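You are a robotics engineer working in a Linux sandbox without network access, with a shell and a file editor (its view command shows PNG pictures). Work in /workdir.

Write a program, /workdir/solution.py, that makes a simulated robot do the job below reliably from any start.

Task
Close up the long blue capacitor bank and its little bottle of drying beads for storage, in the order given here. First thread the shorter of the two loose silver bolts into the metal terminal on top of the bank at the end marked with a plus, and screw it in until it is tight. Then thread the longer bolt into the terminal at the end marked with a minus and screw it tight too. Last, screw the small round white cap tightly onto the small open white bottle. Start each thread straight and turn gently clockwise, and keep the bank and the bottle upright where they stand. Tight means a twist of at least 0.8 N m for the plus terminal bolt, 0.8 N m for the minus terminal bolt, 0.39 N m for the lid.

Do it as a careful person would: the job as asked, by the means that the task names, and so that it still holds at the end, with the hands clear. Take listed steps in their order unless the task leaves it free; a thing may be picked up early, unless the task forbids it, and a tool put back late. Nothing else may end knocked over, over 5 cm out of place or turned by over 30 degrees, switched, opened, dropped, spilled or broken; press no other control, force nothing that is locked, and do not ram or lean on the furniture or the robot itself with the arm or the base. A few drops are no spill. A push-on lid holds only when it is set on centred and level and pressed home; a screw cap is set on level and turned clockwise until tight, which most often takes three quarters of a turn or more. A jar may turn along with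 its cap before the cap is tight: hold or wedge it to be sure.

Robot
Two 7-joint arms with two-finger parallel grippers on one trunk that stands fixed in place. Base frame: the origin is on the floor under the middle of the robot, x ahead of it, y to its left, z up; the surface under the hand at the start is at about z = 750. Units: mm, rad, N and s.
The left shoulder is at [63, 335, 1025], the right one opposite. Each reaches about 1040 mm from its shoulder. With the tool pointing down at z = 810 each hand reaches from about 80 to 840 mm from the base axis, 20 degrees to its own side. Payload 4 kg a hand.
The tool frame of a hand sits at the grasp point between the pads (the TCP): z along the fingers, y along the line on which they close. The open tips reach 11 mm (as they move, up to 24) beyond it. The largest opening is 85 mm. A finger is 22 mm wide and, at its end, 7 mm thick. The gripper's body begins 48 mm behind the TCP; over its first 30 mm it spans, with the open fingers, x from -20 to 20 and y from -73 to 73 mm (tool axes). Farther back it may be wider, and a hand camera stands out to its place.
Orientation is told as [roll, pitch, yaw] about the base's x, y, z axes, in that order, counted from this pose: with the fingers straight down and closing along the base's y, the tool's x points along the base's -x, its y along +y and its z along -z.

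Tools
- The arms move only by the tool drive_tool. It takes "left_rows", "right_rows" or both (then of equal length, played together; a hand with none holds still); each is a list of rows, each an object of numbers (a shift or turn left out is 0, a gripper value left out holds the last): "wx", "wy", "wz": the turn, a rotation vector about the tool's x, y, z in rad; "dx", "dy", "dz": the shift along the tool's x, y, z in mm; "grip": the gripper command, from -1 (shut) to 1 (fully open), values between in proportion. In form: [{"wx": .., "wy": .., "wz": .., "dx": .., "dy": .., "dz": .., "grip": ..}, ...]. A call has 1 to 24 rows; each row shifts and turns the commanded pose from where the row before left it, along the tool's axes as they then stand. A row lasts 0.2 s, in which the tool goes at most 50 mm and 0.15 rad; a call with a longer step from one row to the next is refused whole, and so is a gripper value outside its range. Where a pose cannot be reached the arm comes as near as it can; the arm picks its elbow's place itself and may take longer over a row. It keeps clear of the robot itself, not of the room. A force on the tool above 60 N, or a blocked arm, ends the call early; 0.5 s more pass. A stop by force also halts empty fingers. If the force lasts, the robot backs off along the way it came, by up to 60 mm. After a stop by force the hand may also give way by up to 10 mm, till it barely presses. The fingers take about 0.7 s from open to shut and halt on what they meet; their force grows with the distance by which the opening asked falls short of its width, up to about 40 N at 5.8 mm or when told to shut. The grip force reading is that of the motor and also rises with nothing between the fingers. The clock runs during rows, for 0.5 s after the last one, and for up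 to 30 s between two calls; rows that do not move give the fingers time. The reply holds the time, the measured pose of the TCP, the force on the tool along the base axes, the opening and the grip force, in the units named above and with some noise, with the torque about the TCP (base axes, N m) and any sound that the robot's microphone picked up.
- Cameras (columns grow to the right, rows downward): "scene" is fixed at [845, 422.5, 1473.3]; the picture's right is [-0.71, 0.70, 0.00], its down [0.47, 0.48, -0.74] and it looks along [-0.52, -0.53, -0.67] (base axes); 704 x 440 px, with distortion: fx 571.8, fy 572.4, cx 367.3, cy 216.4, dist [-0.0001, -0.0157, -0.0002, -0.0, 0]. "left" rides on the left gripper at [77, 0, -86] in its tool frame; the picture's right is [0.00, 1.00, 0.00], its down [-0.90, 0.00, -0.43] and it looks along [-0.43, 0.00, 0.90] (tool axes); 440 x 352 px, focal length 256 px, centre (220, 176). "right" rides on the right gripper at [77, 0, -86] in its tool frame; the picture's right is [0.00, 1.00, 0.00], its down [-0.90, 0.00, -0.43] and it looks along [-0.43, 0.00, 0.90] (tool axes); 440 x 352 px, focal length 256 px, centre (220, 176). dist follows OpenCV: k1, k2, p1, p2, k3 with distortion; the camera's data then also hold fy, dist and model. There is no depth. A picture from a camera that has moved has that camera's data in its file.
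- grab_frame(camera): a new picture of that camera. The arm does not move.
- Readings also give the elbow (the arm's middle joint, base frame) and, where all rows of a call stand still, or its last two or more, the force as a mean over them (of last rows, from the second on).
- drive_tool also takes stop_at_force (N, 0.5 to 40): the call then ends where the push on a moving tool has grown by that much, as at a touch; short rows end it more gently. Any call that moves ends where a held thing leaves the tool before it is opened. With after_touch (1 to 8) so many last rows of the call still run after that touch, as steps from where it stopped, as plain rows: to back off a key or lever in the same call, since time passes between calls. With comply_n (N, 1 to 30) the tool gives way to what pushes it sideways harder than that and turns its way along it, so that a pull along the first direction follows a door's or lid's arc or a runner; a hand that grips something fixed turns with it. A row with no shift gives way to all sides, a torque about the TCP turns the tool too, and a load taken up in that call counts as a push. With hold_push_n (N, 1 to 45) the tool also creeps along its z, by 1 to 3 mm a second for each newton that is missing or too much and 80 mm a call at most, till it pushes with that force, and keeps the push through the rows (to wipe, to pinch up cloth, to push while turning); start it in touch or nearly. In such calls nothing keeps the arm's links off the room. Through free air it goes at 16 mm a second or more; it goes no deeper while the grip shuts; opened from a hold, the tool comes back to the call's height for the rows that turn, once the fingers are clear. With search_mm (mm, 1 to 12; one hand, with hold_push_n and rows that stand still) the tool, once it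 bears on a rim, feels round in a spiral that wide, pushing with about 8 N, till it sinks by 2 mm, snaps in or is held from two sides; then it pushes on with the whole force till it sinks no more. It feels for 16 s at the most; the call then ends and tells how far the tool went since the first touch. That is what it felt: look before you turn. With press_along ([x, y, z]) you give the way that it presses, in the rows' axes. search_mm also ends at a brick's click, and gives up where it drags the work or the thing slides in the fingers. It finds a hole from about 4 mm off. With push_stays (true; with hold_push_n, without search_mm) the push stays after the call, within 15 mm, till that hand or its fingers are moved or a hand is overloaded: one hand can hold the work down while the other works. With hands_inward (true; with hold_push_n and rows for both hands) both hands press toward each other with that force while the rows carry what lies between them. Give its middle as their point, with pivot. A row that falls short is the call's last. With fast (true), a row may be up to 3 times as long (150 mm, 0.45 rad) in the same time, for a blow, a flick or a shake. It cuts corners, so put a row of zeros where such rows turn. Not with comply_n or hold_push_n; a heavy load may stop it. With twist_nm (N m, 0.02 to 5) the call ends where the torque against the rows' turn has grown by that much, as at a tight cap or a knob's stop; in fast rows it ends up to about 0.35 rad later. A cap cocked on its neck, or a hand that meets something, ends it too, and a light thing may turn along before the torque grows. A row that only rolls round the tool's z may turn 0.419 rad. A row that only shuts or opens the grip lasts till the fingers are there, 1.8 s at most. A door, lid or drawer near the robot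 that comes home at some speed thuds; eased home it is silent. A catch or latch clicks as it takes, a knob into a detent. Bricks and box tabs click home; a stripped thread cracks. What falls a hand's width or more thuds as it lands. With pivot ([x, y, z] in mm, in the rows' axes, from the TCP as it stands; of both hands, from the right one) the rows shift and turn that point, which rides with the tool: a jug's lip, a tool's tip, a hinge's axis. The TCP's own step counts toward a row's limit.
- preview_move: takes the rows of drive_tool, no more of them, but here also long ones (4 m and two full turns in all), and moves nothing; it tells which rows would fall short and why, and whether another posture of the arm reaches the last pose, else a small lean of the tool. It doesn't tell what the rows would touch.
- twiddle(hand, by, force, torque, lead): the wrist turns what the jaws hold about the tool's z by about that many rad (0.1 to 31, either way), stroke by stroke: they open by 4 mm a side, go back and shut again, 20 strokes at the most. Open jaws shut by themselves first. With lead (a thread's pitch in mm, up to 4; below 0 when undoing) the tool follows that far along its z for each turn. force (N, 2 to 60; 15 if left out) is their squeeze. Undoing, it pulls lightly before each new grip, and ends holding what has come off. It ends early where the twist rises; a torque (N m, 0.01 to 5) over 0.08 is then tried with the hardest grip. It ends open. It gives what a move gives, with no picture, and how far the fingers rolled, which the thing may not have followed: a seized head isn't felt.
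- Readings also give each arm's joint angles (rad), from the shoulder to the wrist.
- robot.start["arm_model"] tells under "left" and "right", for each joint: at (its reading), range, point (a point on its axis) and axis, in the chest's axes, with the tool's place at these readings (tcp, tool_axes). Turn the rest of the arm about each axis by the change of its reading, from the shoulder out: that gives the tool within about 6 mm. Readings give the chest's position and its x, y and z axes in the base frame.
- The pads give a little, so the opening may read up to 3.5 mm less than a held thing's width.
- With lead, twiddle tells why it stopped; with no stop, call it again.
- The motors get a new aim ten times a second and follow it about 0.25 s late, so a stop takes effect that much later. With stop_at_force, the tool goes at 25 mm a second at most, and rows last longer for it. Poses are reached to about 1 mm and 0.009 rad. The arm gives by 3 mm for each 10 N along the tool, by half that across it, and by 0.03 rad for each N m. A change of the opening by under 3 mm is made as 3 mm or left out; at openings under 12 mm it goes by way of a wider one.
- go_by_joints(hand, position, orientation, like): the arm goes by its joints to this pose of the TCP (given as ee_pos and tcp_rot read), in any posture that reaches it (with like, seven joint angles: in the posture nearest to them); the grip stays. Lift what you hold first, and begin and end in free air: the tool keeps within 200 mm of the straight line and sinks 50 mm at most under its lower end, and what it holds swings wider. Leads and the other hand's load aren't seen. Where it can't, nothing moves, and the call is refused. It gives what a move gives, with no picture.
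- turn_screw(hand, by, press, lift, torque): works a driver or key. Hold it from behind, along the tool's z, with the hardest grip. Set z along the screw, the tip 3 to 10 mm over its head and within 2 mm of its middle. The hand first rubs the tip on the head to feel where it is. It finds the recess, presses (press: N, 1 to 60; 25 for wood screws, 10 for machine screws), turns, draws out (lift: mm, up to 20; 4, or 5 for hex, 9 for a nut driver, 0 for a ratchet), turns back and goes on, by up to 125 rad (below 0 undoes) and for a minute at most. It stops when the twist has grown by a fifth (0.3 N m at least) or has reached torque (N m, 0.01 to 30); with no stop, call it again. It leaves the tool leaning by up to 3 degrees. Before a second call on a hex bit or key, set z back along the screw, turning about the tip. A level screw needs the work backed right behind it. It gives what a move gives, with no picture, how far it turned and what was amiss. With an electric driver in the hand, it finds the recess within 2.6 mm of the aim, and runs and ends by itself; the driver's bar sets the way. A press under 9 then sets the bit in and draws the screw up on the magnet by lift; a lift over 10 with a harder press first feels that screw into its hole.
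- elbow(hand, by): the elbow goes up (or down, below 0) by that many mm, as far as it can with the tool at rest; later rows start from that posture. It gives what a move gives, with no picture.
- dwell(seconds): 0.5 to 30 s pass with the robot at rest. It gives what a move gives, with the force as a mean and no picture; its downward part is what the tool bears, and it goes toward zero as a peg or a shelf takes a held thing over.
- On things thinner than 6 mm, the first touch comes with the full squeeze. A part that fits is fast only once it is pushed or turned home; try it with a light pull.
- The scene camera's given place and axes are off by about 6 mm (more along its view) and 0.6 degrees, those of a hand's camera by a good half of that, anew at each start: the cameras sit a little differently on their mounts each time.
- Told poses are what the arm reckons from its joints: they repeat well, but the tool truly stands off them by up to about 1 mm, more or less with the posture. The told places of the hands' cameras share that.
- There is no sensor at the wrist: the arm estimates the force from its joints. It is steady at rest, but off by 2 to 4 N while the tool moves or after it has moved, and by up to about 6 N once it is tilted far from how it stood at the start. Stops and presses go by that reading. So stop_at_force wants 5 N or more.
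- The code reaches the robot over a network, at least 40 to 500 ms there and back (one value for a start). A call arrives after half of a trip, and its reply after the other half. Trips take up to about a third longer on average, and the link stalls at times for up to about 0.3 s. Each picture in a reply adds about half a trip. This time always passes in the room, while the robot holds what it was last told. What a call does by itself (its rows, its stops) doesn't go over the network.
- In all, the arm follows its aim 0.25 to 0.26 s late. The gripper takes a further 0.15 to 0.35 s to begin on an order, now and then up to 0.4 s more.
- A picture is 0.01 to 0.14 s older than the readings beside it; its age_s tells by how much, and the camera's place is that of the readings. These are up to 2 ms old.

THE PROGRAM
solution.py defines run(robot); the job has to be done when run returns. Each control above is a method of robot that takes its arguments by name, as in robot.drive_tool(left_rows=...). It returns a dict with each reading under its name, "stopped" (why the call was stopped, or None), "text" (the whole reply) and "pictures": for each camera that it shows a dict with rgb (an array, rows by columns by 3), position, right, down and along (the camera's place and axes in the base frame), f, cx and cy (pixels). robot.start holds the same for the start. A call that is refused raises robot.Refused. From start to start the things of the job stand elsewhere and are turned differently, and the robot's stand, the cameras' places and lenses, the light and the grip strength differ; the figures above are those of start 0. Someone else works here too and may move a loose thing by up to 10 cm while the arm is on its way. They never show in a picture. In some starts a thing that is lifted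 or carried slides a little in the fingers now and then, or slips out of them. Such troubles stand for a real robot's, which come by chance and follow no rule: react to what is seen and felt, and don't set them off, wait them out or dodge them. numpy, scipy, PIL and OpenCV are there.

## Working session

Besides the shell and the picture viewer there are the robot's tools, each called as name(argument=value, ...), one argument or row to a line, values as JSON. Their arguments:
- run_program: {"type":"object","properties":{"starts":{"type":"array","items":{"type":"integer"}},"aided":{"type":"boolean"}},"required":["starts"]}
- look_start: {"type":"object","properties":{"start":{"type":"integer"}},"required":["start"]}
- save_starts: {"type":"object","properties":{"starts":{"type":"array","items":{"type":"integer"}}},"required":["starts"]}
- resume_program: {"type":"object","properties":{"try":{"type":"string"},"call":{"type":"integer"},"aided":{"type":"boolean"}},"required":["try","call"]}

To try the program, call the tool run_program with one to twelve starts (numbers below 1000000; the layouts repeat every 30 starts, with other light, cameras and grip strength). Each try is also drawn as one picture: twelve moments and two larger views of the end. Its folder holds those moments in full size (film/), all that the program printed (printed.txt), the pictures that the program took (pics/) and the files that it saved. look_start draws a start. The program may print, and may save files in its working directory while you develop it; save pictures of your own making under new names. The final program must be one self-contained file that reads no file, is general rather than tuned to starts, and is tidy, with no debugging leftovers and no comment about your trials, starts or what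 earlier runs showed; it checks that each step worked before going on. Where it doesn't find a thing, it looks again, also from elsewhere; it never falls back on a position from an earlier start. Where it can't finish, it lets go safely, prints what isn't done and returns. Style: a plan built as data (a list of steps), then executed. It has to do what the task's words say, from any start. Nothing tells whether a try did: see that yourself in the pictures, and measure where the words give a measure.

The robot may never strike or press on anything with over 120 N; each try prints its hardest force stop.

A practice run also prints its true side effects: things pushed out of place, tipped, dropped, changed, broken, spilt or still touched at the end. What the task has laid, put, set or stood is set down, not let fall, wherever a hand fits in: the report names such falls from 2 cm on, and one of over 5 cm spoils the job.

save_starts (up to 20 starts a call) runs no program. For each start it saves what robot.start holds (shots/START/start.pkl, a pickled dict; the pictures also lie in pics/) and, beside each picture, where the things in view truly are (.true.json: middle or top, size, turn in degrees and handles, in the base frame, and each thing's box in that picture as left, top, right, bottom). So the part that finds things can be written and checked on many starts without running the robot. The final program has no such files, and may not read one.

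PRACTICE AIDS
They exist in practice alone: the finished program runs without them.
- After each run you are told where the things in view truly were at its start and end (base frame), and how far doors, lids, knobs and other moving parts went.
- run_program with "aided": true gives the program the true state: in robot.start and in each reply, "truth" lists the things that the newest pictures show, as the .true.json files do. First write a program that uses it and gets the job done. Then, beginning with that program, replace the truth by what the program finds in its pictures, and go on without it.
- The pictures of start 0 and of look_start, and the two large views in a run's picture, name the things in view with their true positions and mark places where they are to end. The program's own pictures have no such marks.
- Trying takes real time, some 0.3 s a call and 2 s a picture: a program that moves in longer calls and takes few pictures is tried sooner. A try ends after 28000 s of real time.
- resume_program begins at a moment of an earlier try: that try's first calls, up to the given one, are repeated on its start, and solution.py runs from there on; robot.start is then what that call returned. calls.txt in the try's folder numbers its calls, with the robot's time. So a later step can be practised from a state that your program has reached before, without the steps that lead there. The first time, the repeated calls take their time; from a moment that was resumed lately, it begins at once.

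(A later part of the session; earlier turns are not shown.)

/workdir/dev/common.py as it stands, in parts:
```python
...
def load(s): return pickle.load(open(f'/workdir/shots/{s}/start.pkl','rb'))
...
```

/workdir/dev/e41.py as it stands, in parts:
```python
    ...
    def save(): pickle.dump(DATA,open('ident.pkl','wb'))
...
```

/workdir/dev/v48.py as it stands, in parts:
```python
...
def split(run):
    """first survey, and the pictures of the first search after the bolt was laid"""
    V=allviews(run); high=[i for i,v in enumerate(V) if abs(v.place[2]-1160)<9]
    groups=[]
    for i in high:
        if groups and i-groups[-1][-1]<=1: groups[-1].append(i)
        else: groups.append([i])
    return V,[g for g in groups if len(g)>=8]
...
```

run_program(
  starts=[350,339,331,332,335,343,351,352],
  aided=true,
)

```text
start 350: the program ran to its end; ended at 3046 s after 1076 calls; force stops 0; side effects: plus bolt tipped; picture: runs/080_start350/film.png
truly, at the start (base frame, mm): supercapacitor bank middle [574.0, -140.0, 821.0], turned -98.0 degrees; silica gel bottle middle [377.0, 322.0, 782.0], turned -8.0 degrees; plus terminal bolt middle [430.0, -180.0, 776.0], turned 90.0 degrees; plus terminal washer middle [430.0, -180.0, 758.0], slid to -0.2 (shut 0.0, open 27.0); minus terminal bolt middle [430.0, -20.0, 784.0], turned 90.0 degrees; minus terminal nut middle [430.0, -20.0, 765.0], turned to 90.0 degrees (shut 0.0, open 12470.0); minus terminal washer middle [430.0, -20.0, 758.0], slid to -0.2 (shut 0.0, open 43.0); lid middle [420.0, 120.0, 756.0], turned 90.0 degrees
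truly, at the end (base frame, mm): supercapacitor bank middle [576.0, -140.0, 821.0], turned -99.0 degrees; silica gel bottle middle [377.0, 322.0, 782.0], turned -8.0 degrees; black box lid middle [676.0, -584.0, 813.0], turned 105.0 degrees; black storage box middle [676.0, -584.0, 789.0], turned 105.0 degrees; disc case lid middle [678.0, -590.0, 760.0], turned to -0.0 degrees (shut 0.0, open 175.0); clear disc case middle [678.0, -590.0, 754.0], turned 105.0 degrees; blank disc middle [764.0, -720.0, 811.0], turned -150.0 degrees; blank disc middle [764.0, -720.0, 807.0], turned 90.0 degrees; shrink-wrapped pack of blank discs middle [764.0, -720.0, 782.0], turned 90.0 degrees; offcut of white wire middle [745.0, -768.0, 778.0]; disc spindle middle [764.0, -720.0, 804.0], turned 90.0 degrees; steel parts dish middle [700.0, 345.0, 771.0], turned 90.0 degrees
truly, parts that move: plus terminal washer slides from 0 (shut) to 27 (open) mm: -0.2 at the start, -0.2 to 0 on the way, 0 at the end; minus terminal nut turns from 0 (shut) to 12470 (open) degrees: 90 at the start, 90 to 90 on the way, 90 at the end; minus terminal washer slides from 0 (shut) to 43 (open) mm: -0.2 at the start, -0.2 to -0.2 on the way, -0.2 at the end; disc case lid turns from 0 (shut) to 175 (open) degrees: -0 at the start, -0 to -0 on the way, -0 at the end; plus terminal nut turns from 0 (shut) to 7862 (open) degrees: 90 at the start, 90 to 90 on the way, 90 at the end; black probe-end clip lever turns from 0 (shut) to 38 (open) degrees: 3.1 at the start, 3.1 to 3.1 on the way, 3.1 at the end; multimeter range dial turns from 0 (shut) to 180 (open) degrees: 54 at the start, 54 to 54 on the way, 54 at the end; minus spring washer slides from 0 (shut) to 44 (open) mm: 0.3 at the start, 0.3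 to 0.3 on the way, 0.3 at the end
Could not thread the short bolt into the plus terminal: the short bolt slipped from the fingers.
Could not thread the short bolt into the plus terminal: the right hand was stopped in row 4 (right hand): the held thing left the tool; the commanded pose is now the measured one.
Could not thread the short bolt into the plus terminal: the right hand was stopped in row 8 (right hand): the held thing left the tool; the commanded pose is now the measured one.
Could not pick up the short bolt: the short bolt is not where it was.
Could not pick up the short bolt: the short bolt is not where it was.
Could not find the short bolt: the short bolt is not to be seen.
Could not find the short bolt: the short bolt is not to be seen.
Could not find the short bolt: the short bolt is not to be seen.
Could not find the short bolt: the short bolt is not to be seen.
Could not find the short bolt: the short bolt is not to be seen.
Could not find the short bolt: the short bolt is not to be seen.
Could not find the short bolt: the short bolt is not to be seen.
Not done: find the short bolt; note what else is on the table; stand the short bolt up if it lies; stand the long bolt up if it lies; pick up the short bolt; thread the short bolt into the plus terminal; screw the short bolt in; pick up the long bolt; thread the long bolt into the minus terminal; screw the long bolt in.

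start 339: the program ran to its end; ended at 1278 s after 505 calls; force stops 0; side effects: none; picture: runs/080_start339/film.png
truly, at the start (base frame, mm): supercapacitor bank middle [515.0, -127.0, 821.0], turned 93.0 degrees; silica gel bottle middle [489.0, 160.0, 782.0], turned -80.0 degrees; lid middle [320.0, 120.0, 756.0], turned 90.0 degrees; insulating tape middle [570.0, 150.0, 759.0], turned 90.0 degrees; minus terminal bolt middle [330.0, -20.0, 784.0], turned 90.0 degrees; plus terminal bolt middle [330.0, -180.0, 776.0], turned 90.0 degrees; minus terminal nut middle [330.0, -20.0, 765.0], turned to 90.0 degrees (shut 0.0, open 12470.0); steel parts dish middle [600.0, 345.0, 771.0], turned 90.0 degrees; minus terminal washer middle [330.0, -20.0, 758.0], slid to -0.2 (shut 0.0, open 43.0); plus terminal nut middle [330.0, -180.0, 765.0], turned to 90.0 degrees (shut 0.0, open 7862.0); nine-volt battery middle [668.0, 165.0, 774.0], turned 75.0 degrees; plus terminal washer middle [330.0, -180.0, 758.0], slid to -0.2 (shut 0.0, open 27.0); round battery middle [665.0, 240.0, 757.0], turned 78.0 degrees; nine-volt battery middle [680.0, 115.0, 774.0], turned 100.0 degrees
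truly, at the end (base frame, mm): supercapacitor bank middle [515.0, -127.0, 821.0], turned 93.0 degrees; silica gel bottle middle [489.0, 160.0, 782.0], turned -80.0 degrees; minus terminal bolt middle [506.0, 40.0, 919.0], turned -170.0 degrees; minus terminal nut middle [506.0, 40.0, 900.0], turned to 90.0 degrees (shut 0.0, open 12470.0); minus spring washer middle [506.0, 40.0, 896.0], slid to 0.3 (shut 0.0, open 44.0); minus terminal washer middle [506.0, 40.0, 894.0], slid to -0.1 (shut 0.0, open 43.0); black box lid middle [576.0, -584.0, 813.0], turned 105.0 degrees; insulating tape middle [570.0, 150.0, 759.0], turned 90.0 degrees; black storage box middle [576.0, -584.0, 789.0], turned 105.0 degrees; lid middle [320.0, 120.0, 756.0], turned 90.0 degrees; disc case lid middle [578.0, -590.0, 760.0], turned to -0.0 degrees (shut 0.0, open 175.0); clear disc case middle [578.0, -590.0, 754.0], turned 105.0 degrees; plus terminal bolt middle [522.0, -286.0, 911.0], turned -27.0 degrees; blank disc middle [663.0, -721.0, 811.0], turned -150.0 degrees; blank disc middle [663.0, -720.0, 809.0], turned 170.0 degrees; plus terminal nut middle [522.0, -286.0, 900.0], turned to 90.0 degrees (shut 0.0, open 7862.0)
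truly, parts that move: minus terminal nut turns from 0 (shut) to 12470 (open) degrees: 90 at the start, 90 to 90 on the way, 90 at the end; minus terminal washer slides from 0 (shut) to 43 (open) mm: -0.2 at the start, -0.2 to -0.1 on the way, -0.1 at the end; plus terminal nut turns from 0 (shut) to 7862 (open) degrees: 90 at the start, 90 to 90 on the way, 90 at the end; plus terminal washer slides from 0 (shut) to 27 (open) mm: -0.2 at the start, -0.2 to 0 on the way, -0.1 at the end; disc case lid turns from 0 (shut) to 175 (open) degrees: -0 at the start, -0 to -0 on the way, -0 at the end; black probe-end clip lever turns from 0 (shut) to 38 (open) degrees: 3.1 at the start, 3.1 to 3.1 on the way, 3.1 at the end; red probe-end clip lever turns from 0 (shut) to 38 (open) degrees: 3.4 at the start, 3.4 to 3.4 on the way, 3.4 at the end; multimeter range dial turns from 0 (shut) to 180 (open) degrees: 54 at the start, 54 to 54 on the way, 54 at the end
Could not thread the short bolt into the plus terminal: the short bolt slipped from the fingers.
Could not thread the long bolt into the minus terminal: the left hand was stopped in row 8 (left hand): the force on the tool changed by as much as was asked; the commanded pose now lies on the row's line, as far along as the tool got.
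Both bolts and the cap are screwed on.

start 331: the program ran to its end; ended at 1376 s after 532 calls; force stops 0; side effects: none; picture: runs/080_start331/film.png
truly, at the start (base frame, mm): supercapacitor bank middle [457.0, -52.0, 821.0], turned 93.0 degrees; silica gel bottle middle [455.0, 327.0, 782.0], turned 66.0 degrees; plus terminal bolt middle [380.0, -130.0, 776.0], turned 90.0 degrees; minus terminal bolt middle [380.0, 30.0, 784.0], turned 90.0 degrees; lid middle [370.0, 170.0, 756.0], turned 90.0 degrees; plus terminal washer middle [380.0, -130.0, 758.0], slid to -0.2 (shut 0.0, open 27.0); minus terminal nut middle [380.0, 30.0, 765.0], turned to 90.0 degrees (shut 0.0, open 12470.0); insulating tape middle [620.0, 200.0, 759.0], turned 90.0 degrees; minus terminal washer middle [380.0, 30.0, 758.0], slid to -0.2 (shut 0.0, open 43.0); steel parts dish middle [650.0, 395.0, 771.0], turned 90.0 degrees; nine-volt battery middle [718.0, 215.0, 774.0], turned 75.0 degrees; round battery middle [715.0, 290.0, 757.0], turned 78.0 degrees; nine-volt battery middle [730.0, 165.0, 774.0], turned 100.0 degrees; round battery middle [750.0, 290.0, 757.0], turned 98.0 degrees
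truly, at the end (base frame, mm): supercapacitor bank middle [457.0, -52.0, 821.0], turned 93.0 degrees; silica gel bottle middle [455.0, 327.0, 782.0], turned 66.0 degrees; minus terminal bolt middle [448.0, 115.0, 919.0], turned 53.0 degrees; minus terminal nut middle [448.0, 115.0, 900.0], turned to 89.0 degrees (shut 0.0, open 12470.0); minus spring washer middle [448.0, 115.0, 896.0], slid to 0.3 (shut 0.0, open 44.0); minus terminal washer middle [448.0, 115.0, 894.0], slid to -0.1 (shut 0.0, open 43.0); lid middle [370.0, 170.0, 756.0], turned 90.0 degrees; black box lid middle [626.0, -534.0, 813.0], turned 105.0 degrees; insulating tape middle [620.0, 200.0, 759.0], turned 90.0 degrees; black storage box middle [626.0, -534.0, 789.0], turned 105.0 degrees; plus terminal bolt middle [464.0, -211.0, 911.0], turned 165.0 degrees; disc case lid middle [628.0, -540.0, 760.0], turned to -0.0 degrees (shut 0.0, open 175.0); plus terminal nut middle [464.0, -211.0, 900.0], turned to 90.0 degrees (shut 0.0, open 7862.0); plus terminal washer middle [464.0, -211.0, 894.0], slid to -0.1 (shut 0.0, open 27.0); clear disc case middle [628.0, -540.0, 754.0], turned 105.0 degrees; blank disc middle [713.0, -671.0, 811.0], turned -150.0 degrees
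truly, parts that move: plus terminal washer slides from 0 (shut) to 27 (open) mm: -0.2 at the start, -0.2 to 0 on the way, -0.1 at the end; minus terminal nut turns from 0 (shut) to 12470 (open) degrees: 90 at the start, 89 to 90 on the way, 89 at the end; minus terminal washer slides from 0 (shut) to 43 (open) mm: -0.2 at the start, -0.2 to -0 on the way, -0.1 at the end; disc case lid turns from 0 (shut) to 175 (open) degrees: -0 at the start, -0 to -0 on the way, -0 at the end; black probe-end clip lever turns from 0 (shut) to 38 (open) degrees: 3.1 at the start, 3.1 to 3.1 on the way, 3.1 at the end; red probe-end clip lever turns from 0 (shut) to 38 (open) degrees: 3.4 at the start, 3.4 to 3.4 on the way, 3.4 at the end; plus terminal nut turns from 0 (shut) to 7862 (open) degrees: 90 at the start, 90 to 90 on the way, 90 at the end; multimeter range dial turns from 0 (shut) to 180 (open) degrees: 54 at the start, 54 to 54 on the way, 54 at the end
Could not thread the short bolt into the plus terminal: the left hand was stopped in row 2 (left hand): the force on the tool changed by as much as was asked; the commanded pose now lies on the row's line, as far along as the tool got.
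Could not thread the long bolt into the minus terminal: the long bolt slipped from the fingers.
Both bolts and the cap are screwed on.

start 332: the program ran to its end; ended at 1378 s after 560 calls; force stops 0; side effects: none; picture: runs/080_start332/film.png
truly, at the start (base frame, mm): supercapacitor bank middle [536.0, -39.0, 821.0], turned -104.0 degrees; silica gel bottle middle [547.0, 227.0, 782.0], turned -113.0 degrees; plus terminal bolt middle [430.0, -130.0, 776.0], turned 90.0 degrees; plus terminal nut middle [430.0, -130.0, 765.0], turned to 90.0 degrees (shut 0.0, open 7862.0); plus terminal washer middle [430.0, -130.0, 758.0], slid to -0.2 (shut 0.0, open 27.0); minus terminal bolt middle [430.0, 30.0, 784.0], turned 90.0 degrees; minus terminal nut middle [430.0, 30.0, 765.0], turned to 90.0 degrees (shut 0.0, open 12470.0); minus terminal washer middle [430.0, 30.0, 758.0], slid to -0.2 (shut 0.0, open 43.0); lid middle [420.0, 170.0, 756.0], turned 90.0 degrees
truly, at the end (base frame, mm): supercapacitor bank middle [537.0, -39.0, 821.0], turned -103.0 degrees; silica gel bottle middle [547.0, 227.0, 782.0], turned -113.0 degrees; minus terminal bolt middle [498.0, -201.0, 919.0], turned 2.0 degrees; minus terminal nut middle [498.0, -201.0, 900.0], turned to 90.0 degrees (shut 0.0, open 12470.0); minus spring washer middle [498.0, -201.0, 896.0], slid to 0.3 (shut 0.0, open 44.0); minus terminal washer middle [498.0, -201.0, 894.0], slid to -0.1 (shut 0.0, open 43.0); pen pot middle [645.0, 620.0, 799.0], turned 90.0 degrees; plus terminal bolt middle [575.0, 116.0, 911.0], turned -93.0 degrees; plus terminal nut middle [575.0, 116.0, 900.0], turned to 90.0 degrees (shut 0.0, open 7862.0); plus terminal washer middle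 [575.0, 116.0, 894.0], slid to -0.1 (shut 0.0, open 27.0); black test probe middle [778.0, -343.0, 756.0], turned 57.0 degrees; steel parts dish middle [700.0, 395.0, 771.0], turned 90.0 degrees; black box lid middle [676.0, -534.0, 813.0], turned 105.0 degrees; black storage box middle [676.0, -534.0, 789.0], turned 105.0 degrees; yellow duster middle [802.0, 587.0, 751.0], its own corners [[905.0, 487.0, 751.0], [904.0, 684.0, 751.0], [705.0, 684.0, 751.0], [707.0, 487.0, 752.0]], 100% lying open; lid middle [420.0, 170.0, 756.0], turned 90.0 degrees
truly, parts that move: plus terminal nut turns from 0 (shut) to 7862 (open) degrees: 90 at the start, 90 to 90 on the way, 90 at the end; plus terminal washer slides from 0 (shut) to 27 (open) mm: -0.2 at the start, -0.2 to 0 on the way, -0.1 at the end; minus terminal nut turns from 0 (shut) to 12470 (open) degrees: 90 at the start, 90 to 90 on the way, 90 at the end; minus terminal washer slides from 0 (shut) to 43 (open) mm: -0.2 at the start, -0.2 to 0 on the way, -0.1 at the end; disc case lid turns from 0 (shut) to 175 (open) degrees: -0 at the start, -0 to -0 on the way, -0 at the end; black probe-end clip lever turns from 0 (shut) to 38 (open) degrees: 3.1 at the start, 3.1 to 3.1 on the way, 3.1 at the end; minus spring washer slides from 0 (shut) to 44 (open) mm: 0.3 at the start, 0.3 to 0.3 on the way, 0.3 at the end; red probe-end clip lever turns from 0 (shut) to 38 (open) degrees: 3.4 at the start, 3.4 to 3.4 on the way, 3.4 at the end
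Could not thread the short bolt into the plus terminal: the short bolt slipped from the fingers.
Could not thread the long bolt into the minus terminal: the long bolt slipped from the fingers.
Both bolts and the cap are screwed on.

start 335: the program ran to its end; ended at 1645 s after 655 calls; force stops 0; side effects: none; picture: runs/080_start335/film.png
truly, at the start (base frame, mm): supercapacitor bank middle [453.0, -117.0, 821.0], turned -112.0 degrees; silica gel bottle middle [259.0, 183.0, 782.0], turned -91.0 degrees; plus terminal bolt middle [330.0, -180.0, 776.0], turned 90.0 degrees; plus terminal nut middle [330.0, -180.0, 765.0], turned to 90.0 degrees (shut 0.0, open 7862.0); plus terminal washer middle [330.0, -180.0, 758.0], slid to -0.2 (shut 0.0, open 27.0); minus terminal bolt middle [330.0, -20.0, 784.0], turned 90.0 degrees; minus terminal nut middle [330.0, -20.0, 765.0], turned to 90.0 degrees (shut 0.0, open 12470.0); minus terminal washer middle [330.0, -20.0, 758.0], slid to -0.2 (shut 0.0, open 43.0); lid middle [320.0, 120.0, 756.0], turned 90.0 degrees; insulating tape middle [570.0, 150.0, 759.0], turned 90.0 degrees; steel parts dish middle [600.0, 345.0, 771.0], turned 90.0 degrees; nine-volt battery middle [668.0, 165.0, 774.0], turned 75.0 degrees; multimeter middle [739.0, -235.0, 766.0], turned 83.0 degrees; round battery middle [665.0, 240.0, 757.0], turned 78.0 degrees; multimeter range dial middle [756.0, -237.0, 784.0], turned to 54.0 degrees (shut 0.0, open 180.0)
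truly, at the end (base frame, mm): supercapacitor bank middle [472.0, -108.0, 821.0], turned -118.0 degrees; silica gel bottle middle [259.0, 183.0, 782.0], turned -91.0 degrees; minus terminal bolt middle [394.0, -256.0, 919.0], turned -44.0 degrees; minus terminal nut middle [394.0, -256.0, 900.0], turned to 90.0 degrees (shut 0.0, open 12470.0); minus spring washer middle [394.0, -256.0, 896.0], slid to 0.3 (shut 0.0, open 44.0); minus terminal washer middle [394.0, -256.0, 894.0], slid to -0.1 (shut 0.0, open 43.0); plus terminal bolt middle [546.0, 32.0, 911.0], turned -155.0 degrees; plus terminal nut middle [546.0, 32.0, 900.0], turned to 90.0 degrees (shut 0.0, open 7862.0); plus terminal washer middle [546.0, 32.0, 894.0], slid to -0.1 (shut 0.0, open 27.0); black test probe middle [678.0, -393.0, 756.0], turned 57.0 degrees; steel parts dish middle [600.0, 345.0, 771.0], turned 90.0 degrees; black box lid middle [576.0, -584.0, 813.0], turned 105.0 degrees; black storage box middle [576.0, -584.0, 789.0], turned 105.0 degrees
truly, parts that move: plus terminal nut turns from 0 (shut) to 7862 (open) degrees: 90 at the start, 90 to 90 on the way, 90 at the end; plus terminal washer slides from 0 (shut) to 27 (open) mm: -0.2 at the start, -0.2 to -0 on the way, -0.1 at the end; minus terminal nut turns from 0 (shut) to 12470 (open) degrees: 90 at the start, 90 to 90 on the way, 90 at the end; minus terminal washer slides from 0 (shut) to 43 (open) mm: -0.2 at the start, -0.2 to 0 on the way, -0.1 at the end; multimeter range dial turns from 0 (shut) to 180 (open) degrees: 54 at the start, 54 to 54 on the way, 54 at the end; disc case lid turns from 0 (shut) to 175 (open) degrees: -0 at the start, -0 to -0 on the way, -0 at the end; power strip switch turns from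 -11 (shut) to 11 (open) degrees: -11 at the start, -11 to -11 on the way, -11 at the end; black probe-end clip lever turns from 0 (shut) to 38 (open) degrees: 3.1 at the start, 3.1 to 3.1 on the way, 3.1 at the end
Could not thread the short bolt into the plus terminal: the short bolt slipped from the fingers.
Could not stand the short bolt up if it lies: the left hand cannot reach [ 299. -131. 1060.].
Could not thread the long bolt into the minus terminal: the long bolt slipped from the fingers.
Both bolts and the cap are screwed on.

start 343: the program ran to its end; ended at 1511 s after 598 calls; force stops 0; side effects: none; picture: runs/080_start343/film.png
truly, at the start (base frame, mm): supercapacitor bank middle [501.0, -180.0, 821.0], turned -1.0 degrees; silica gel bottle middle [306.0, 13.0, 782.0], turned -57.0 degrees; lid middle [370.0, 20.0, 756.0], turned 90.0 degrees; insulating tape middle [620.0, 50.0, 759.0], turned 90.0 degrees; minus terminal bolt middle [380.0, -120.0, 784.0], turned 90.0 degrees; plus terminal bolt middle [380.0, -280.0, 776.0], turned 90.0 degrees; minus terminal nut middle [380.0, -120.0, 765.0], turned to 90.0 degrees (shut 0.0, open 12470.0); minus terminal washer middle [380.0, -120.0, 758.0], slid to -0.2 (shut 0.0, open 43.0); steel parts dish middle [650.0, 245.0, 771.0], turned 90.0 degrees; plus terminal nut middle [380.0, -280.0, 765.0], turned to 90.0 degrees (shut 0.0, open 7862.0); plus terminal washer middle [380.0, -280.0, 758.0], slid to -0.2 (shut 0.0, open 27.0); nine-volt battery middle [718.0, 65.0, 774.0], turned 75.0 degrees; round battery middle [715.0, 140.0, 757.0], turned 78.0 degrees; nine-volt battery middle [730.0, 15.0, 774.0], turned 100.0 degrees; round battery middle [750.0, 140.0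, 757.0], turned 98.0 degrees
truly, at the end (base frame, mm): supercapacitor bank middle [500.0, -180.0, 821.0], turned -1.0 degrees; silica gel bottle middle [306.0, 13.0, 782.0], turned -57.0 degrees; minus terminal bolt middle [667.0, -184.0, 919.0], turned 9.0 degrees; minus terminal nut middle [667.0, -184.0, 900.0], turned to 90.0 degrees (shut 0.0, open 12470.0); minus spring washer middle [667.0, -184.0, 896.0], slid to 0.3 (shut 0.0, open 44.0); minus terminal washer middle [667.0, -184.0, 894.0], slid to -0.1 (shut 0.0, open 43.0); multimeter range dial middle [806.0, -337.0, 784.0], turned to 54.0 degrees (shut 0.0, open 180.0); multimeter middle [789.0, -335.0, 766.0], turned 83.0 degrees; black banana plug middle [849.0, -332.0, 783.0], turned 83.0 degrees; red banana plug middle [846.0, -351.0, 783.0], turned 83.0 degrees; black clip lead middle [863.0, -243.0, 752.0]; insulating tape middle [620.0, 50.0, 759.0], turned 90.0 degrees; black probe-end clip lever middle [758.0, -431.0, 761.0], turned to 3.1 degrees (shut 0.0, open 38.0); red probe-end clip lever middle [774.0, -483.0, 764.0], turned to 3.4 degrees (shut 0.0, open 38.0); black test probe middle [728.0, -493.0, 756.0], turned 57.0 degrees; black meter lead middle [884.0, -422.0, 762.0]
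truly, parts that move: minus terminal nut turns from 0 (shut) to 12470 (open) degrees: 90 at the start, 90 to 90 on the way, 90 at the end; minus terminal washer slides from 0 (shut) to 43 (open) mm: -0.2 at the start, -0.2 to 0 on the way, -0.1 at the end; plus terminal nut turns from 0 (shut) to 7862 (open) degrees: 90 at the start, 90 to 90 on the way, 90 at the end; plus terminal washer slides from 0 (shut) to 27 (open) mm: -0.2 at the start, -0.2 to -0 on the way, -0.1 at the end; disc case lid turns from 0 (shut) to 175 (open) degrees: -0 at the start, -0 to -0 on the way, -0 at the end; red probe-end clip lever turns from 0 (shut) to 38 (open) degrees: 3.4 at the start, 3.4 to 3.4 on the way, 3.4 at the end; black probe-end clip lever turns from 0 (shut) to 38 (open) degrees: 3.1 at the start, 3.1 to 3.1 on the way, 3.1 at the end; multimeter range dial turns from 0 (shut) to 180 (open) degrees: 54 at the start, 54 to 54 on the way, 54 at the end
Could not thread the short bolt into the plus terminal: the short bolt slipped from the fingers.
Could not thread the long bolt into the minus terminal: the right hand was stopped in row 16 (right hand): the held thing left the tool; the commanded pose is now the measured one.
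Both bolts and the cap are screwed on.

start 351: the program ran to its end; ended at 1455 s after 455 calls; force stops 0; side effects: plus bolt tipped; picture: runs/080_start351/film.png
truly, at the start (base frame, mm): supercapacitor bank middle [555.0, -84.0, 821.0], turned 112.0 degrees; silica gel bottle middle [379.0, 286.0, 782.0], turned -143.0 degrees; plus terminal bolt middle [380.0, -130.0, 776.0], turned 90.0 degrees; plus terminal nut middle [380.0, -130.0, 765.0], turned to 90.0 degrees (shut 0.0, open 7862.0); lid middle [370.0, 170.0, 756.0], turned 90.0 degrees; plus terminal washer middle [380.0, -130.0, 758.0], slid to -0.2 (shut 0.0, open 27.0); minus terminal bolt middle [380.0, 30.0, 784.0], turned 90.0 degrees; minus terminal nut middle [380.0, 30.0, 765.0], turned to 90.0 degrees (shut 0.0, open 12470.0); minus terminal washer middle [380.0, 30.0, 758.0], slid to -0.2 (shut 0.0, open 43.0); insulating tape middle [620.0, 200.0, 759.0], turned 90.0 degrees
truly, at the end (base frame, mm): supercapacitor bank middle [555.0, -84.0, 821.0], turned 112.0 degrees; silica gel bottle middle [379.0, 286.0, 782.0], turned -143.0 degrees; black box lid middle [626.0, -534.0, 813.0], turned 105.0 degrees; pen pot middle [595.0, 620.0, 799.0], turned 90.0 degrees; black storage box middle [626.0, -534.0, 789.0], turned 105.0 degrees; disc case lid middle [628.0, -540.0, 760.0], turned to -0.0 degrees (shut 0.0, open 175.0); clear disc case middle [628.0, -540.0, 754.0], turned 105.0 degrees; steel parts dish middle [650.0, 395.0, 771.0], turned 90.0 degrees; yellow duster middle [752.0, 587.0, 751.0], its own corners [[855.0, 487.0, 751.0], [854.0, 684.0, 751.0], [655.0, 684.0, 751.0], [657.0, 487.0, 752.0]], 100% lying open
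truly, parts that move: plus terminal nut turns from 0 (shut) to 7862 (open) degrees: 90 at the start, 90 to 90 on the way, 90 at the end; plus terminal washer slides from 0 (shut) to 27 (open) mm: -0.2 at the start, -0.2 to -0 on the way, -0 at the end; minus terminal nut turns from 0 (shut) to 12470 (open) degrees: 90 at the start, 90 to 90 on the way, 90 at the end; minus terminal washer slides from 0 (shut) to 43 (open) mm: -0.2 at the start, -0.2 to -0.2 on the way, -0.2 at the end; disc case lid turns from 0 (shut) to 175 (open) degrees: -0 at the start, -0 to -0 on the way, -0 at the end; black probe-end clip lever turns from 0 (shut) to 38 (open) degrees: 3.1 at the start, 3.1 to 3.1 on the way, 3.1 at the end; red probe-end clip lever turns from 0 (shut) to 38 (open) degrees: 3.4 at the start, 3.4 to 3.4 on the way, 3.4 at the end; minus spring washer slides from 0 (shut) to 44 (open) mm: 0.3 at the start, 0.3 to 0.3 on the way, 0.3 at the end
Could not thread the short bolt into the plus terminal: the right hand was stopped in row 9 (right hand): the held thing left the tool; the commanded pose is now the measured one.
Could not stand the short bolt up if it lies: there is no room to take the lying short bolt.
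Could not stand the short bolt up if it lies: there is no room to take the lying short bolt.
Could not stand the short bolt up if it lies: there is no room to take the lying short bolt.
Could not stand the short bolt up if it lies: there is no room to take the lying short bolt.
Could not stand the short bolt up if it lies: there is no room to take the lying short bolt.
Could not stand the short bolt up if it lies: there is no room to take the lying short bolt.
Could not stand the short bolt up if it lies: there is no room to take the lying short bolt.
Not done: stand the short bolt up if it lies; stand the long bolt up if it lies; pick up the short bolt; thread the short bolt into the plus terminal; screw the short bolt in; pick up the long bolt; thread the long bolt into the minus terminal; screw the long bolt in.

start 352: the program ran to its end; ended at 1432 s after 498 calls; force stops 0; side effects: none; picture: runs/080_start352/film.png
truly, at the start (base frame, mm): supercapacitor bank middle [402.0, -132.0, 821.0], turned -95.0 degrees; silica gel bottle middle [399.0, 238.0, 782.0], turned 130.0 degrees; plus terminal bolt middle [330.0, -180.0, 776.0], turned 90.0 degrees; minus terminal bolt middle [330.0, -20.0, 784.0], turned 90.0 degrees; plus terminal nut middle [330.0, -180.0, 765.0], turned to 90.0 degrees (shut 0.0, open 7862.0); plus terminal washer middle [330.0, -180.0, 758.0], slid to -0.2 (shut 0.0, open 27.0); minus terminal nut middle [330.0, -20.0, 765.0], turned to 90.0 degrees (shut 0.0, open 12470.0); minus terminal washer middle [330.0, -20.0, 758.0], slid to -0.2 (shut 0.0, open 43.0); lid middle [320.0, 120.0, 756.0], turned 90.0 degrees
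truly, at the end (base frame, mm): supercapacitor bank middle [402.0, -131.0, 821.0], turned -95.0 degrees; silica gel bottle middle [399.0, 238.0, 782.0], turned 130.0 degrees; minus terminal bolt middle [387.0, -298.0, 919.0], turned -83.0 degrees; minus terminal nut middle [387.0, -298.0, 900.0], turned to 90.0 degrees (shut 0.0, open 12470.0); minus spring washer middle [387.0, -298.0, 896.0], slid to 0.3 (shut 0.0, open 44.0); minus terminal washer middle [387.0, -298.0, 894.0], slid to -0.1 (shut 0.0, open 43.0); plus terminal bolt middle [418.0, 27.0, 911.0], turned 156.0 degrees; plus terminal nut middle [418.0, 27.0, 900.0], turned to 90.0 degrees (shut 0.0, open 7862.0); plus terminal washer middle [418.0, 27.0, 894.0], slid to -0.1 (shut 0.0, open 27.0); black box lid middle [576.0, -584.0, 813.0], turned 105.0 degrees; black test probe middle [678.0, -393.0, 756.0], turned 57.0 degrees; black probe-end clip lever middle [708.0, -331.0, 761.0], turned to 3.1 degrees (shut 0.0, open 38.0); black storage box middle [576.0, -584.0, 789.0], turned 105.0 degrees; red probe-end clip lever middle [724.0, -383.0, 764.0], turned to 3.4 degrees (shut 0.0, open 38.0); disc case lid middle [578.0, -590.0, 760.0], turned to -0.0 degrees (shut 0.0, open 175.0); multimeter middle [739.0, -235.0, 766.0], turned 83.0 degrees
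truly, parts that move: plus terminal nut turns from 0 (shut) to 7862 (open) degrees: 90 at the start, 90 to 90 on the way, 90 at the end; plus terminal washer slides from 0 (shut) to 27 (open) mm: -0.2 at the start, -0.2 to -0.1 on the way, -0.1 at the end; minus terminal nut turns from 0 (shut) to 12470 (open) degrees: 90 at the start, 90 to 90 on the way, 90 at the end; minus terminal washer slides from 0 (shut) to 43 (open) mm: -0.2 at the start, -0.2 to 0 on the way, -0.1 at the end; disc case lid turns from 0 (shut) to 175 (open) degrees: -0 at the start, -0 to -0 on the way, -0 at the end; black probe-end clip lever turns from 0 (shut) to 38 (open) degrees: 3.1 at the start, 3.1 to 3.1 on the way, 3.1 at the end; red probe-end clip lever turns from 0 (shut) to 38 (open) degrees: 3.4 at the start, 3.4 to 3.4 on the way, 3.4 at the end; multimeter range dial turns from 0 (shut) to 180 (open) degrees: 54 at the start, 54 to 54 on the way, 54 at the end
Could not thread the short bolt into the plus terminal: the left hand was stopped in row 6 (left hand): the force on the tool changed by as much as was asked; the commanded pose now lies on the row's line, as far along as the tool got.
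Could not thread the long bolt into the minus terminal: the long bolt slipped from the fingers.
Both bolts and the cap are screwed on.
```

```bash
cd /workdir/runs; echo == 350; sed -n '/LAID/,$p' 080_start350/log.txt | grep "SETBACK\|_moves\|swing\|truth plus\|locate\|  short bolt\|pick " | cut -c1-150 | head -48; echo == 351;  sed -n '/SETBACK/,$p' 080_start351/log.txt | grep "SETBACK\|_moves\|  short bolt" | cut -c1-190 | head -9; echo == 335; sed -n '/LAID/,$p' 080_start335/log.txt | grep "SETBACK\|_moves\|clutter" | cut -c1-190 | head -12
```

```text
== 350
      truth plus terminal bolt [420.0, -188.0, 762.0] 144.0 98
SETBACK the short bolt slipped from the fingers
  short bolt False [422.5, -182.5, 750.0] {'short bolt': 0.38, 'long bolt': 0.26}
   low_moves 0.18 right False [433.4, -177.9, 764.0] -141.0 [-0.34, 0.26, -0.89, 1.62, 0.2, 1.36, 0.1] [398.4, -238.52, 764.0] -75.0
      truth plus terminal bolt [420.0, -189.0, 786.0] 144.0 98
      truth plus terminal bolt [394.0, -222.0, 786.0] 27.0 96
      truth plus terminal bolt [393.0, -222.0, 762.0] 30.0 98
  short bolt False [398.4, -238.52, 750.0] {'short bolt': 0.45, 'long bolt': 0.29}
   low_moves 0.98 right True [398.02, -237.35, 764.0] 105.0 [0.29, 0.25, -0.53, 1.65, 0.48, 1.52, 0.93] [398.02, -217.35, 759.3] 105.0
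      truth plus terminal bolt [393.0, -222.0, 787.0] 28.0 98
  swing 2.75 -0.92
  swing -0.46 -2.75
      truth plus terminal bolt [398.0, -217.0, 797.0] -47.0 4
      truth plus terminal bolt [397.0, -216.0, 776.0] -47.0 0
  short bolt True [398.02, -217.35, 750.0] {'short bolt': 0.44, 'long bolt': 0.15}
STEP 669.4 pick up the short bolt
  pick short bolt right 1.1 angle 19.53 24.0
  locate [396.83, -215.57, 750.0] 0.41 [0.25, 0.6, 0.0] [[-0.3, 0.4, 0.87], [0.1, -0.3, 0.92], [-0.5, -0.1, 0.74]]
  locate [396.78, -215.56, 750.0] 0.46 [-0.2, -0.06, 0.0] [[-0.2, 0.4, 0.88], [0.2, -0.4, 0.86], [-0.4, -0.5, 0.72]]
SETBACK the right hand was stopped in row 4 (right hand): the held thing left the tool; the commanded pose is now the measured one
  short bolt True [560.03, 15.54, 750.0] {'short bolt': 0.06, 'long bolt': 0.06}
  short bolt False [432.5, -85.0, 750.0] {'short bolt': 0.45, 'long bolt': 0.29}
   low_moves 0.09 right False [435.59, -95.84, 764.0] 84.0 [-0.0, 0.58, -1.1, 1.33, 0.51, 1.53, 0.42] [400.59, -156.47, 764.0] 135.0
      truth plus terminal bolt [437.0, -80.0, 786.0] -145.0 98
      truth plus terminal bolt [386.0, -139.0, 776.0] 146.0 11
      truth plus terminal bolt [356.0, -118.0, 762.0] -83.0 98
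  short bolt False [400.59, -156.47, 750.0] {'short bolt': 0.35, 'long bolt': 0.2}
   low_moves 0.82 right True [370.44, -126.74, 764.0] 147.0 [0.39, 0.16, -0.75, 1.78, 0.54, 1.35, 1.29] [370.44, -126.74, 759.3] 89.7
      truth plus terminal bolt [356.0, -118.0, 786.0] -85.0 98
  swing -0.46 -1.83
      truth plus terminal bolt [370.0, -127.0, 798.0] 99.0 2
      truth plus terminal bolt [369.0, -126.0, 776.0] 100.0 0
  short bolt True [370.44, -126.74, 750.0] {'short bolt': 0.46, 'long bolt': 0.18}
STEP 1073.8 pick up the short bolt
  pick short bolt right 1.1 angle 33.97 24.0
  locate [368.85, -126.39, 750.0] 0.32 [1.18, 0.72, 0.0] [[-0.2, 0.7, 0.91], [-0.0, -0.2, 0.94], [0.4, 0.3, 0.52]]
  locate [368.78, -126.29, 750.0] 0.36 [0.34, -0.55, 0.0] [[-0.2, 0.6, 0.91], [0.0, -0.3, 0.9], [0.0, -0.3, 0.82]]
SETBACK the right hand was stopped in row 8 (right hand): the held thing left the tool; the commanded pose is now the measured one
  short bolt True [537.67, -64.3, 750.0] {'short bolt': 0.22, 'long bolt': 0.1}
STEP 1268.9 pick up the short bolt
  pick short bolt left 0.08 angle -9.99 8.0
  locate [542.41, -70.51, 750.0] 0.25 [-7.04, 4.07, 0.0] [[0.9, 1.1, 0.39], [0.0, 3.3, 0.04], [-2.1, 0.2, 0.02]]
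SETBACK the short bolt is not where it was
  short bolt True [535.03, -66.35, 750.0] {'short bolt': 0.24, 'long bolt': 0.09}
STEP 1423.3 pick up the short bolt
  pick short bolt left 0.32 angle -10.1 8.0
  locate [542.33, -68.59, 750.0] 0.23 [-6.6, -1.13, 0.0] [[1.7, -0.5, 0.2], [-0.6, 2.5, 0.15], [-4.6, 1.2, 0.08]]
SETBACK the short bolt is not where it was
== 351
SETBACK the right hand was stopped in row 9 (right hand): the held thing left the tool; the commanded pose is now the measured one
  short bolt False [182.5, -160.0, 750.0] {'short bolt': 0.08, 'long bolt': 0.09}
  short bolt False [267.5, -177.5, 750.0] {'short bolt': 0.15, 'long bolt': 0.17}
  short bolt False [442.5, 65.0, 750.0] {'short bolt': 0.37, 'long bolt': 0.28}
   low_moves 0.0 left True [426.28, 36.57, 764.0] 72.0 [-0.49, 0.59, -1.11, 1.54, -0.09, 1.18, -1.74] [426.28, 36.57, 759.3] -13.94
   high_moves 0.0 left True [426.28, 36.57, 764.0] 72.0 [-0.49, 0.59, -1.11, 1.54, -0.09, 1.18, -1.74] [379.79, -129.79, 759.3] 15.0
   sliding_moves 0.0 left False [431.38, 52.27, 760.0] 72.0 [0.39, 0.46, -1.1, 1.84, 1.21, 1.51, -2.14] [431.38, -22.73, 760.0] -18.3
   high_moves 0.0 left True [426.28, 36.57, 764.0] 72.0 [-0.49, 0.59, -1.11, 1.54, -0.09, 1.18, -1.74] [379.79, -129.79, 759.3] 15.0
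   sliding_moves 0.0 left False [431.38, 52.27, 760.0] 72.0 [0.39, 0.46, -1.1, 1.84, 1.21, 1.51, -2.14] [431.38, -22.73, 760.0] -18.3
== 335
SETBACK the short bolt slipped from the fingers
  clutter 182 {'cap': [320.1, 120.3, 762.0], 'plus': [512.4, 29.6, 893.0], 'minus': [390.9, -272.0, 893.0], 'bottle': [258.3, 183.4, 814.0], 'long bolt': [329.2, -20.0, 759.3], 'short bolt':
   low_moves 0.0 left True [301.44, -129.04, 764.0] 177.0 [0.87, 0.6, -1.1, 1.52, 1.11, 1.62, 1.13] [301.44, -129.04, 759.3] 91.06
   high_moves 0.04 left True [301.44, -129.04, 764.0] 177.0 [0.76, 0.6, -1.13, 1.42, 0.94, 1.57, 1.3] [329.19, -179.96, 759.3] -60.0
SETBACK the left hand cannot reach [ 299. -131. 1060.]
  clutter 100 {'cap': [318.2, 118.4, 762.0], 'plus': [543.7, 33.9, 893.0], 'minus': [392.1, -257.4, 893.0], 'bottle': [258.2, 183.6, 814.0], 'long bolt': [330.0, -20.1, 759.3], 'short bolt':
SETBACK the long bolt slipped from the fingers
  clutter 201 {'cap': [319.9, 120.6, 762.0], 'plus': [545.5, 33.5, 893.0], 'minus': [392.1, -257.4, 893.0], 'bottle': [257.8, 183.8, 814.0], 'long bolt': [401.8, 24.9, 759.3]}
   low_moves 0.01 left False [377.34, 27.48, 764.0] -6.0 [0.42, 0.44, -0.45, 1.29, -2.95, -1.45, -0.75] [317.34, -76.45, 764.0] 15.0
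   high_moves 0.03 left False [377.34, 27.48, 764.0] -6.0 [0.12, 0.62, -1.1, 1.28, 0.55, 1.56, 2.1] [329.22, -20.03, 764.0] -120.0
   low_moves 0.09 left True [328.42, -21.14, 764.0] 60.0 [-0.11, 0.36, -0.64, 1.64, -0.43, 1.25, -1.4] [328.42, -21.14, 759.3] 31.35
```

```bash
cd /workdir/runs; sed -n '/STEP 1423.3/,$p' 080_start350/log.txt | grep "SETBACK\|  short bolt" | cut -c1-110 | head -30; python - <<'E'
from PIL import Image, ImageDraw
import json,glob,numpy as np,re
d='080_start350/pics/'
L=[]
for f in glob.glob(d+'*.png'):
    n=int(re.findall(r'(\d+)_',f.split('/')[-1])[0])
    if n<430 or n>700: continue
    j=json.load(open(f[:-4]+'.json')); v=np.array([538,-66,760])-j['position']; z=v@j['along']; u=j['f']*(v@j['right'])/z+j['cx']; w=j['f']*(v@j['down'])/z+j['cy']
    if 20<u<420 and 20<w<230 and j['position'][0]<545: L.append((z,n,f,u,w))
L.sort(); im=Image.new('RGB',(1200,600))
for i,(z,n,f,u,w) in enumerate(L[:8]):
    a=Image.open(f).convert('RGB').crop((int(u-60),int(w-60),int(u+60),int(w+60))).resize((300,300),Image.LANCZOS).point(lambda x:255*(x/255)**0.65); ImageDraw.Draw(a).text((4,4),f'{n} {z:.0f}',fill=(255,255,0)); im.paste(a,((i%4)*300,(i//4)*300))
im.save('/tmp/m.png')
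E
grep -n "299\.\|REFUSED" 080_start335/trace.txt | head -3 | cut -c1-100
```

```text
SETBACK the short bolt is not where it was
  short bolt False [305.0, -212.5, 750.0] {'short bolt': 0.17, 'long bolt': 0.21}
  short bolt False [540.0, -75.0, 750.0] {'short bolt': 0.23, 'long bolt': 0.21}
  short bolt False [305.0, 17.5, 750.0] {'short bolt': 0.13, 'long bolt': 0.13}
  short bolt False [635.0, -75.0, 750.0] {'short bolt': 0.17, 'long bolt': 0.18}
  short bolt True [551.69, -303.78, 890.0] {'short bolt': 0.15, 'long bolt': 0.19}
SETBACK the short bolt is not to be seen
  short bolt True [538.52, -64.62, 750.0] {'short bolt': 0.19, 'long bolt': 0.1}
  short bolt False [540.0, -70.0, 750.0] {'short bolt': 0.23, 'long bolt': 0.2}
  short bolt False [305.0, -212.5, 750.0] {'short bolt': 0.17, 'long bolt': 0.2}
  short bolt False [305.0, 20.0, 750.0] {'short bolt': 0.1, 'long bolt': 0.11}
  short bolt False [177.5, 77.5, 750.0] {'short bolt': 0.06, 'long bolt': 0.07}
  short bolt True [550.81, -304.81, 890.0] {'short bolt': 0.11, 'long bolt': 0.08}
  short bolt True [602.19, 17.14, 890.0] {'short bolt': 0.04, 'long bolt': 0.04}
SETBACK the short bolt is not to be seen
  short bolt True [536.88, -65.11, 750.0] {'short bolt': 0.2, 'long bolt': 0.1}
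  short bolt False [292.5, -217.5, 750.0] {'short bolt': 0.2, 'long bolt': 0.23}
  short bolt False [305.0, 25.0, 750.0] {'short bolt': 0.13, 'long bolt': 0.15}
  short bolt False [635.0, -75.0, 750.0] {'short bolt': 0.18, 'long bolt': 0.18}
  short bolt False [540.0, -70.0, 750.0] {'short bolt': 0.23, 'long bolt': 0.2}
  short bolt True [550.71, -305.23, 890.0] {'short bolt': 0.15, 'long bolt': 0.05}
  short bolt True [534.72, -258.47, 890.0] {'short bolt': 0.14, 'long bolt': 0.01}
SETBACK the short bolt is not to be seen
  short bolt True [534.82, -66.32, 750.0] {'short bolt': 0.19, 'long bolt': 0.04}
  short bolt False [305.0, -215.0, 750.0] {'short bolt': 0.16, 'long bolt': 0.17}
  short bolt False [540.0, -70.0, 750.0] {'short bolt': 0.22, 'long bolt': 0.2}
  short bolt False [305.0, 20.0, 750.0] {'short bolt': 0.11, 'long bolt': 0.13}
  short bolt False [637.5, -70.0, 750.0] {'short bolt': 0.18, 'long bolt': 0.18}
  short bolt True [547.36, -303.8, 890.0] {'short bolt': 0.2, 'long bolt': 0.1}
SETBACK the short bolt is not to be seen
67:299.8 drive l 2 [318.4, -127.4, 940.4] [0, 0, 3] [0.5, 0.9, -1.3, 1.4, 0.9, 1.5, 1.4] el [361, 18
133:REFUSED go_by_joints {'hand': 'left', 'position': [319.5176798504255, -163.206227832072, 1060.0]
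140:588.0 drive l 2 [299.2, -131.4, 808.1] [-10, 75, 111] [1.1, 1.3, -0.1, 2.5, 3.0, 1.9, -3.0] el [
```

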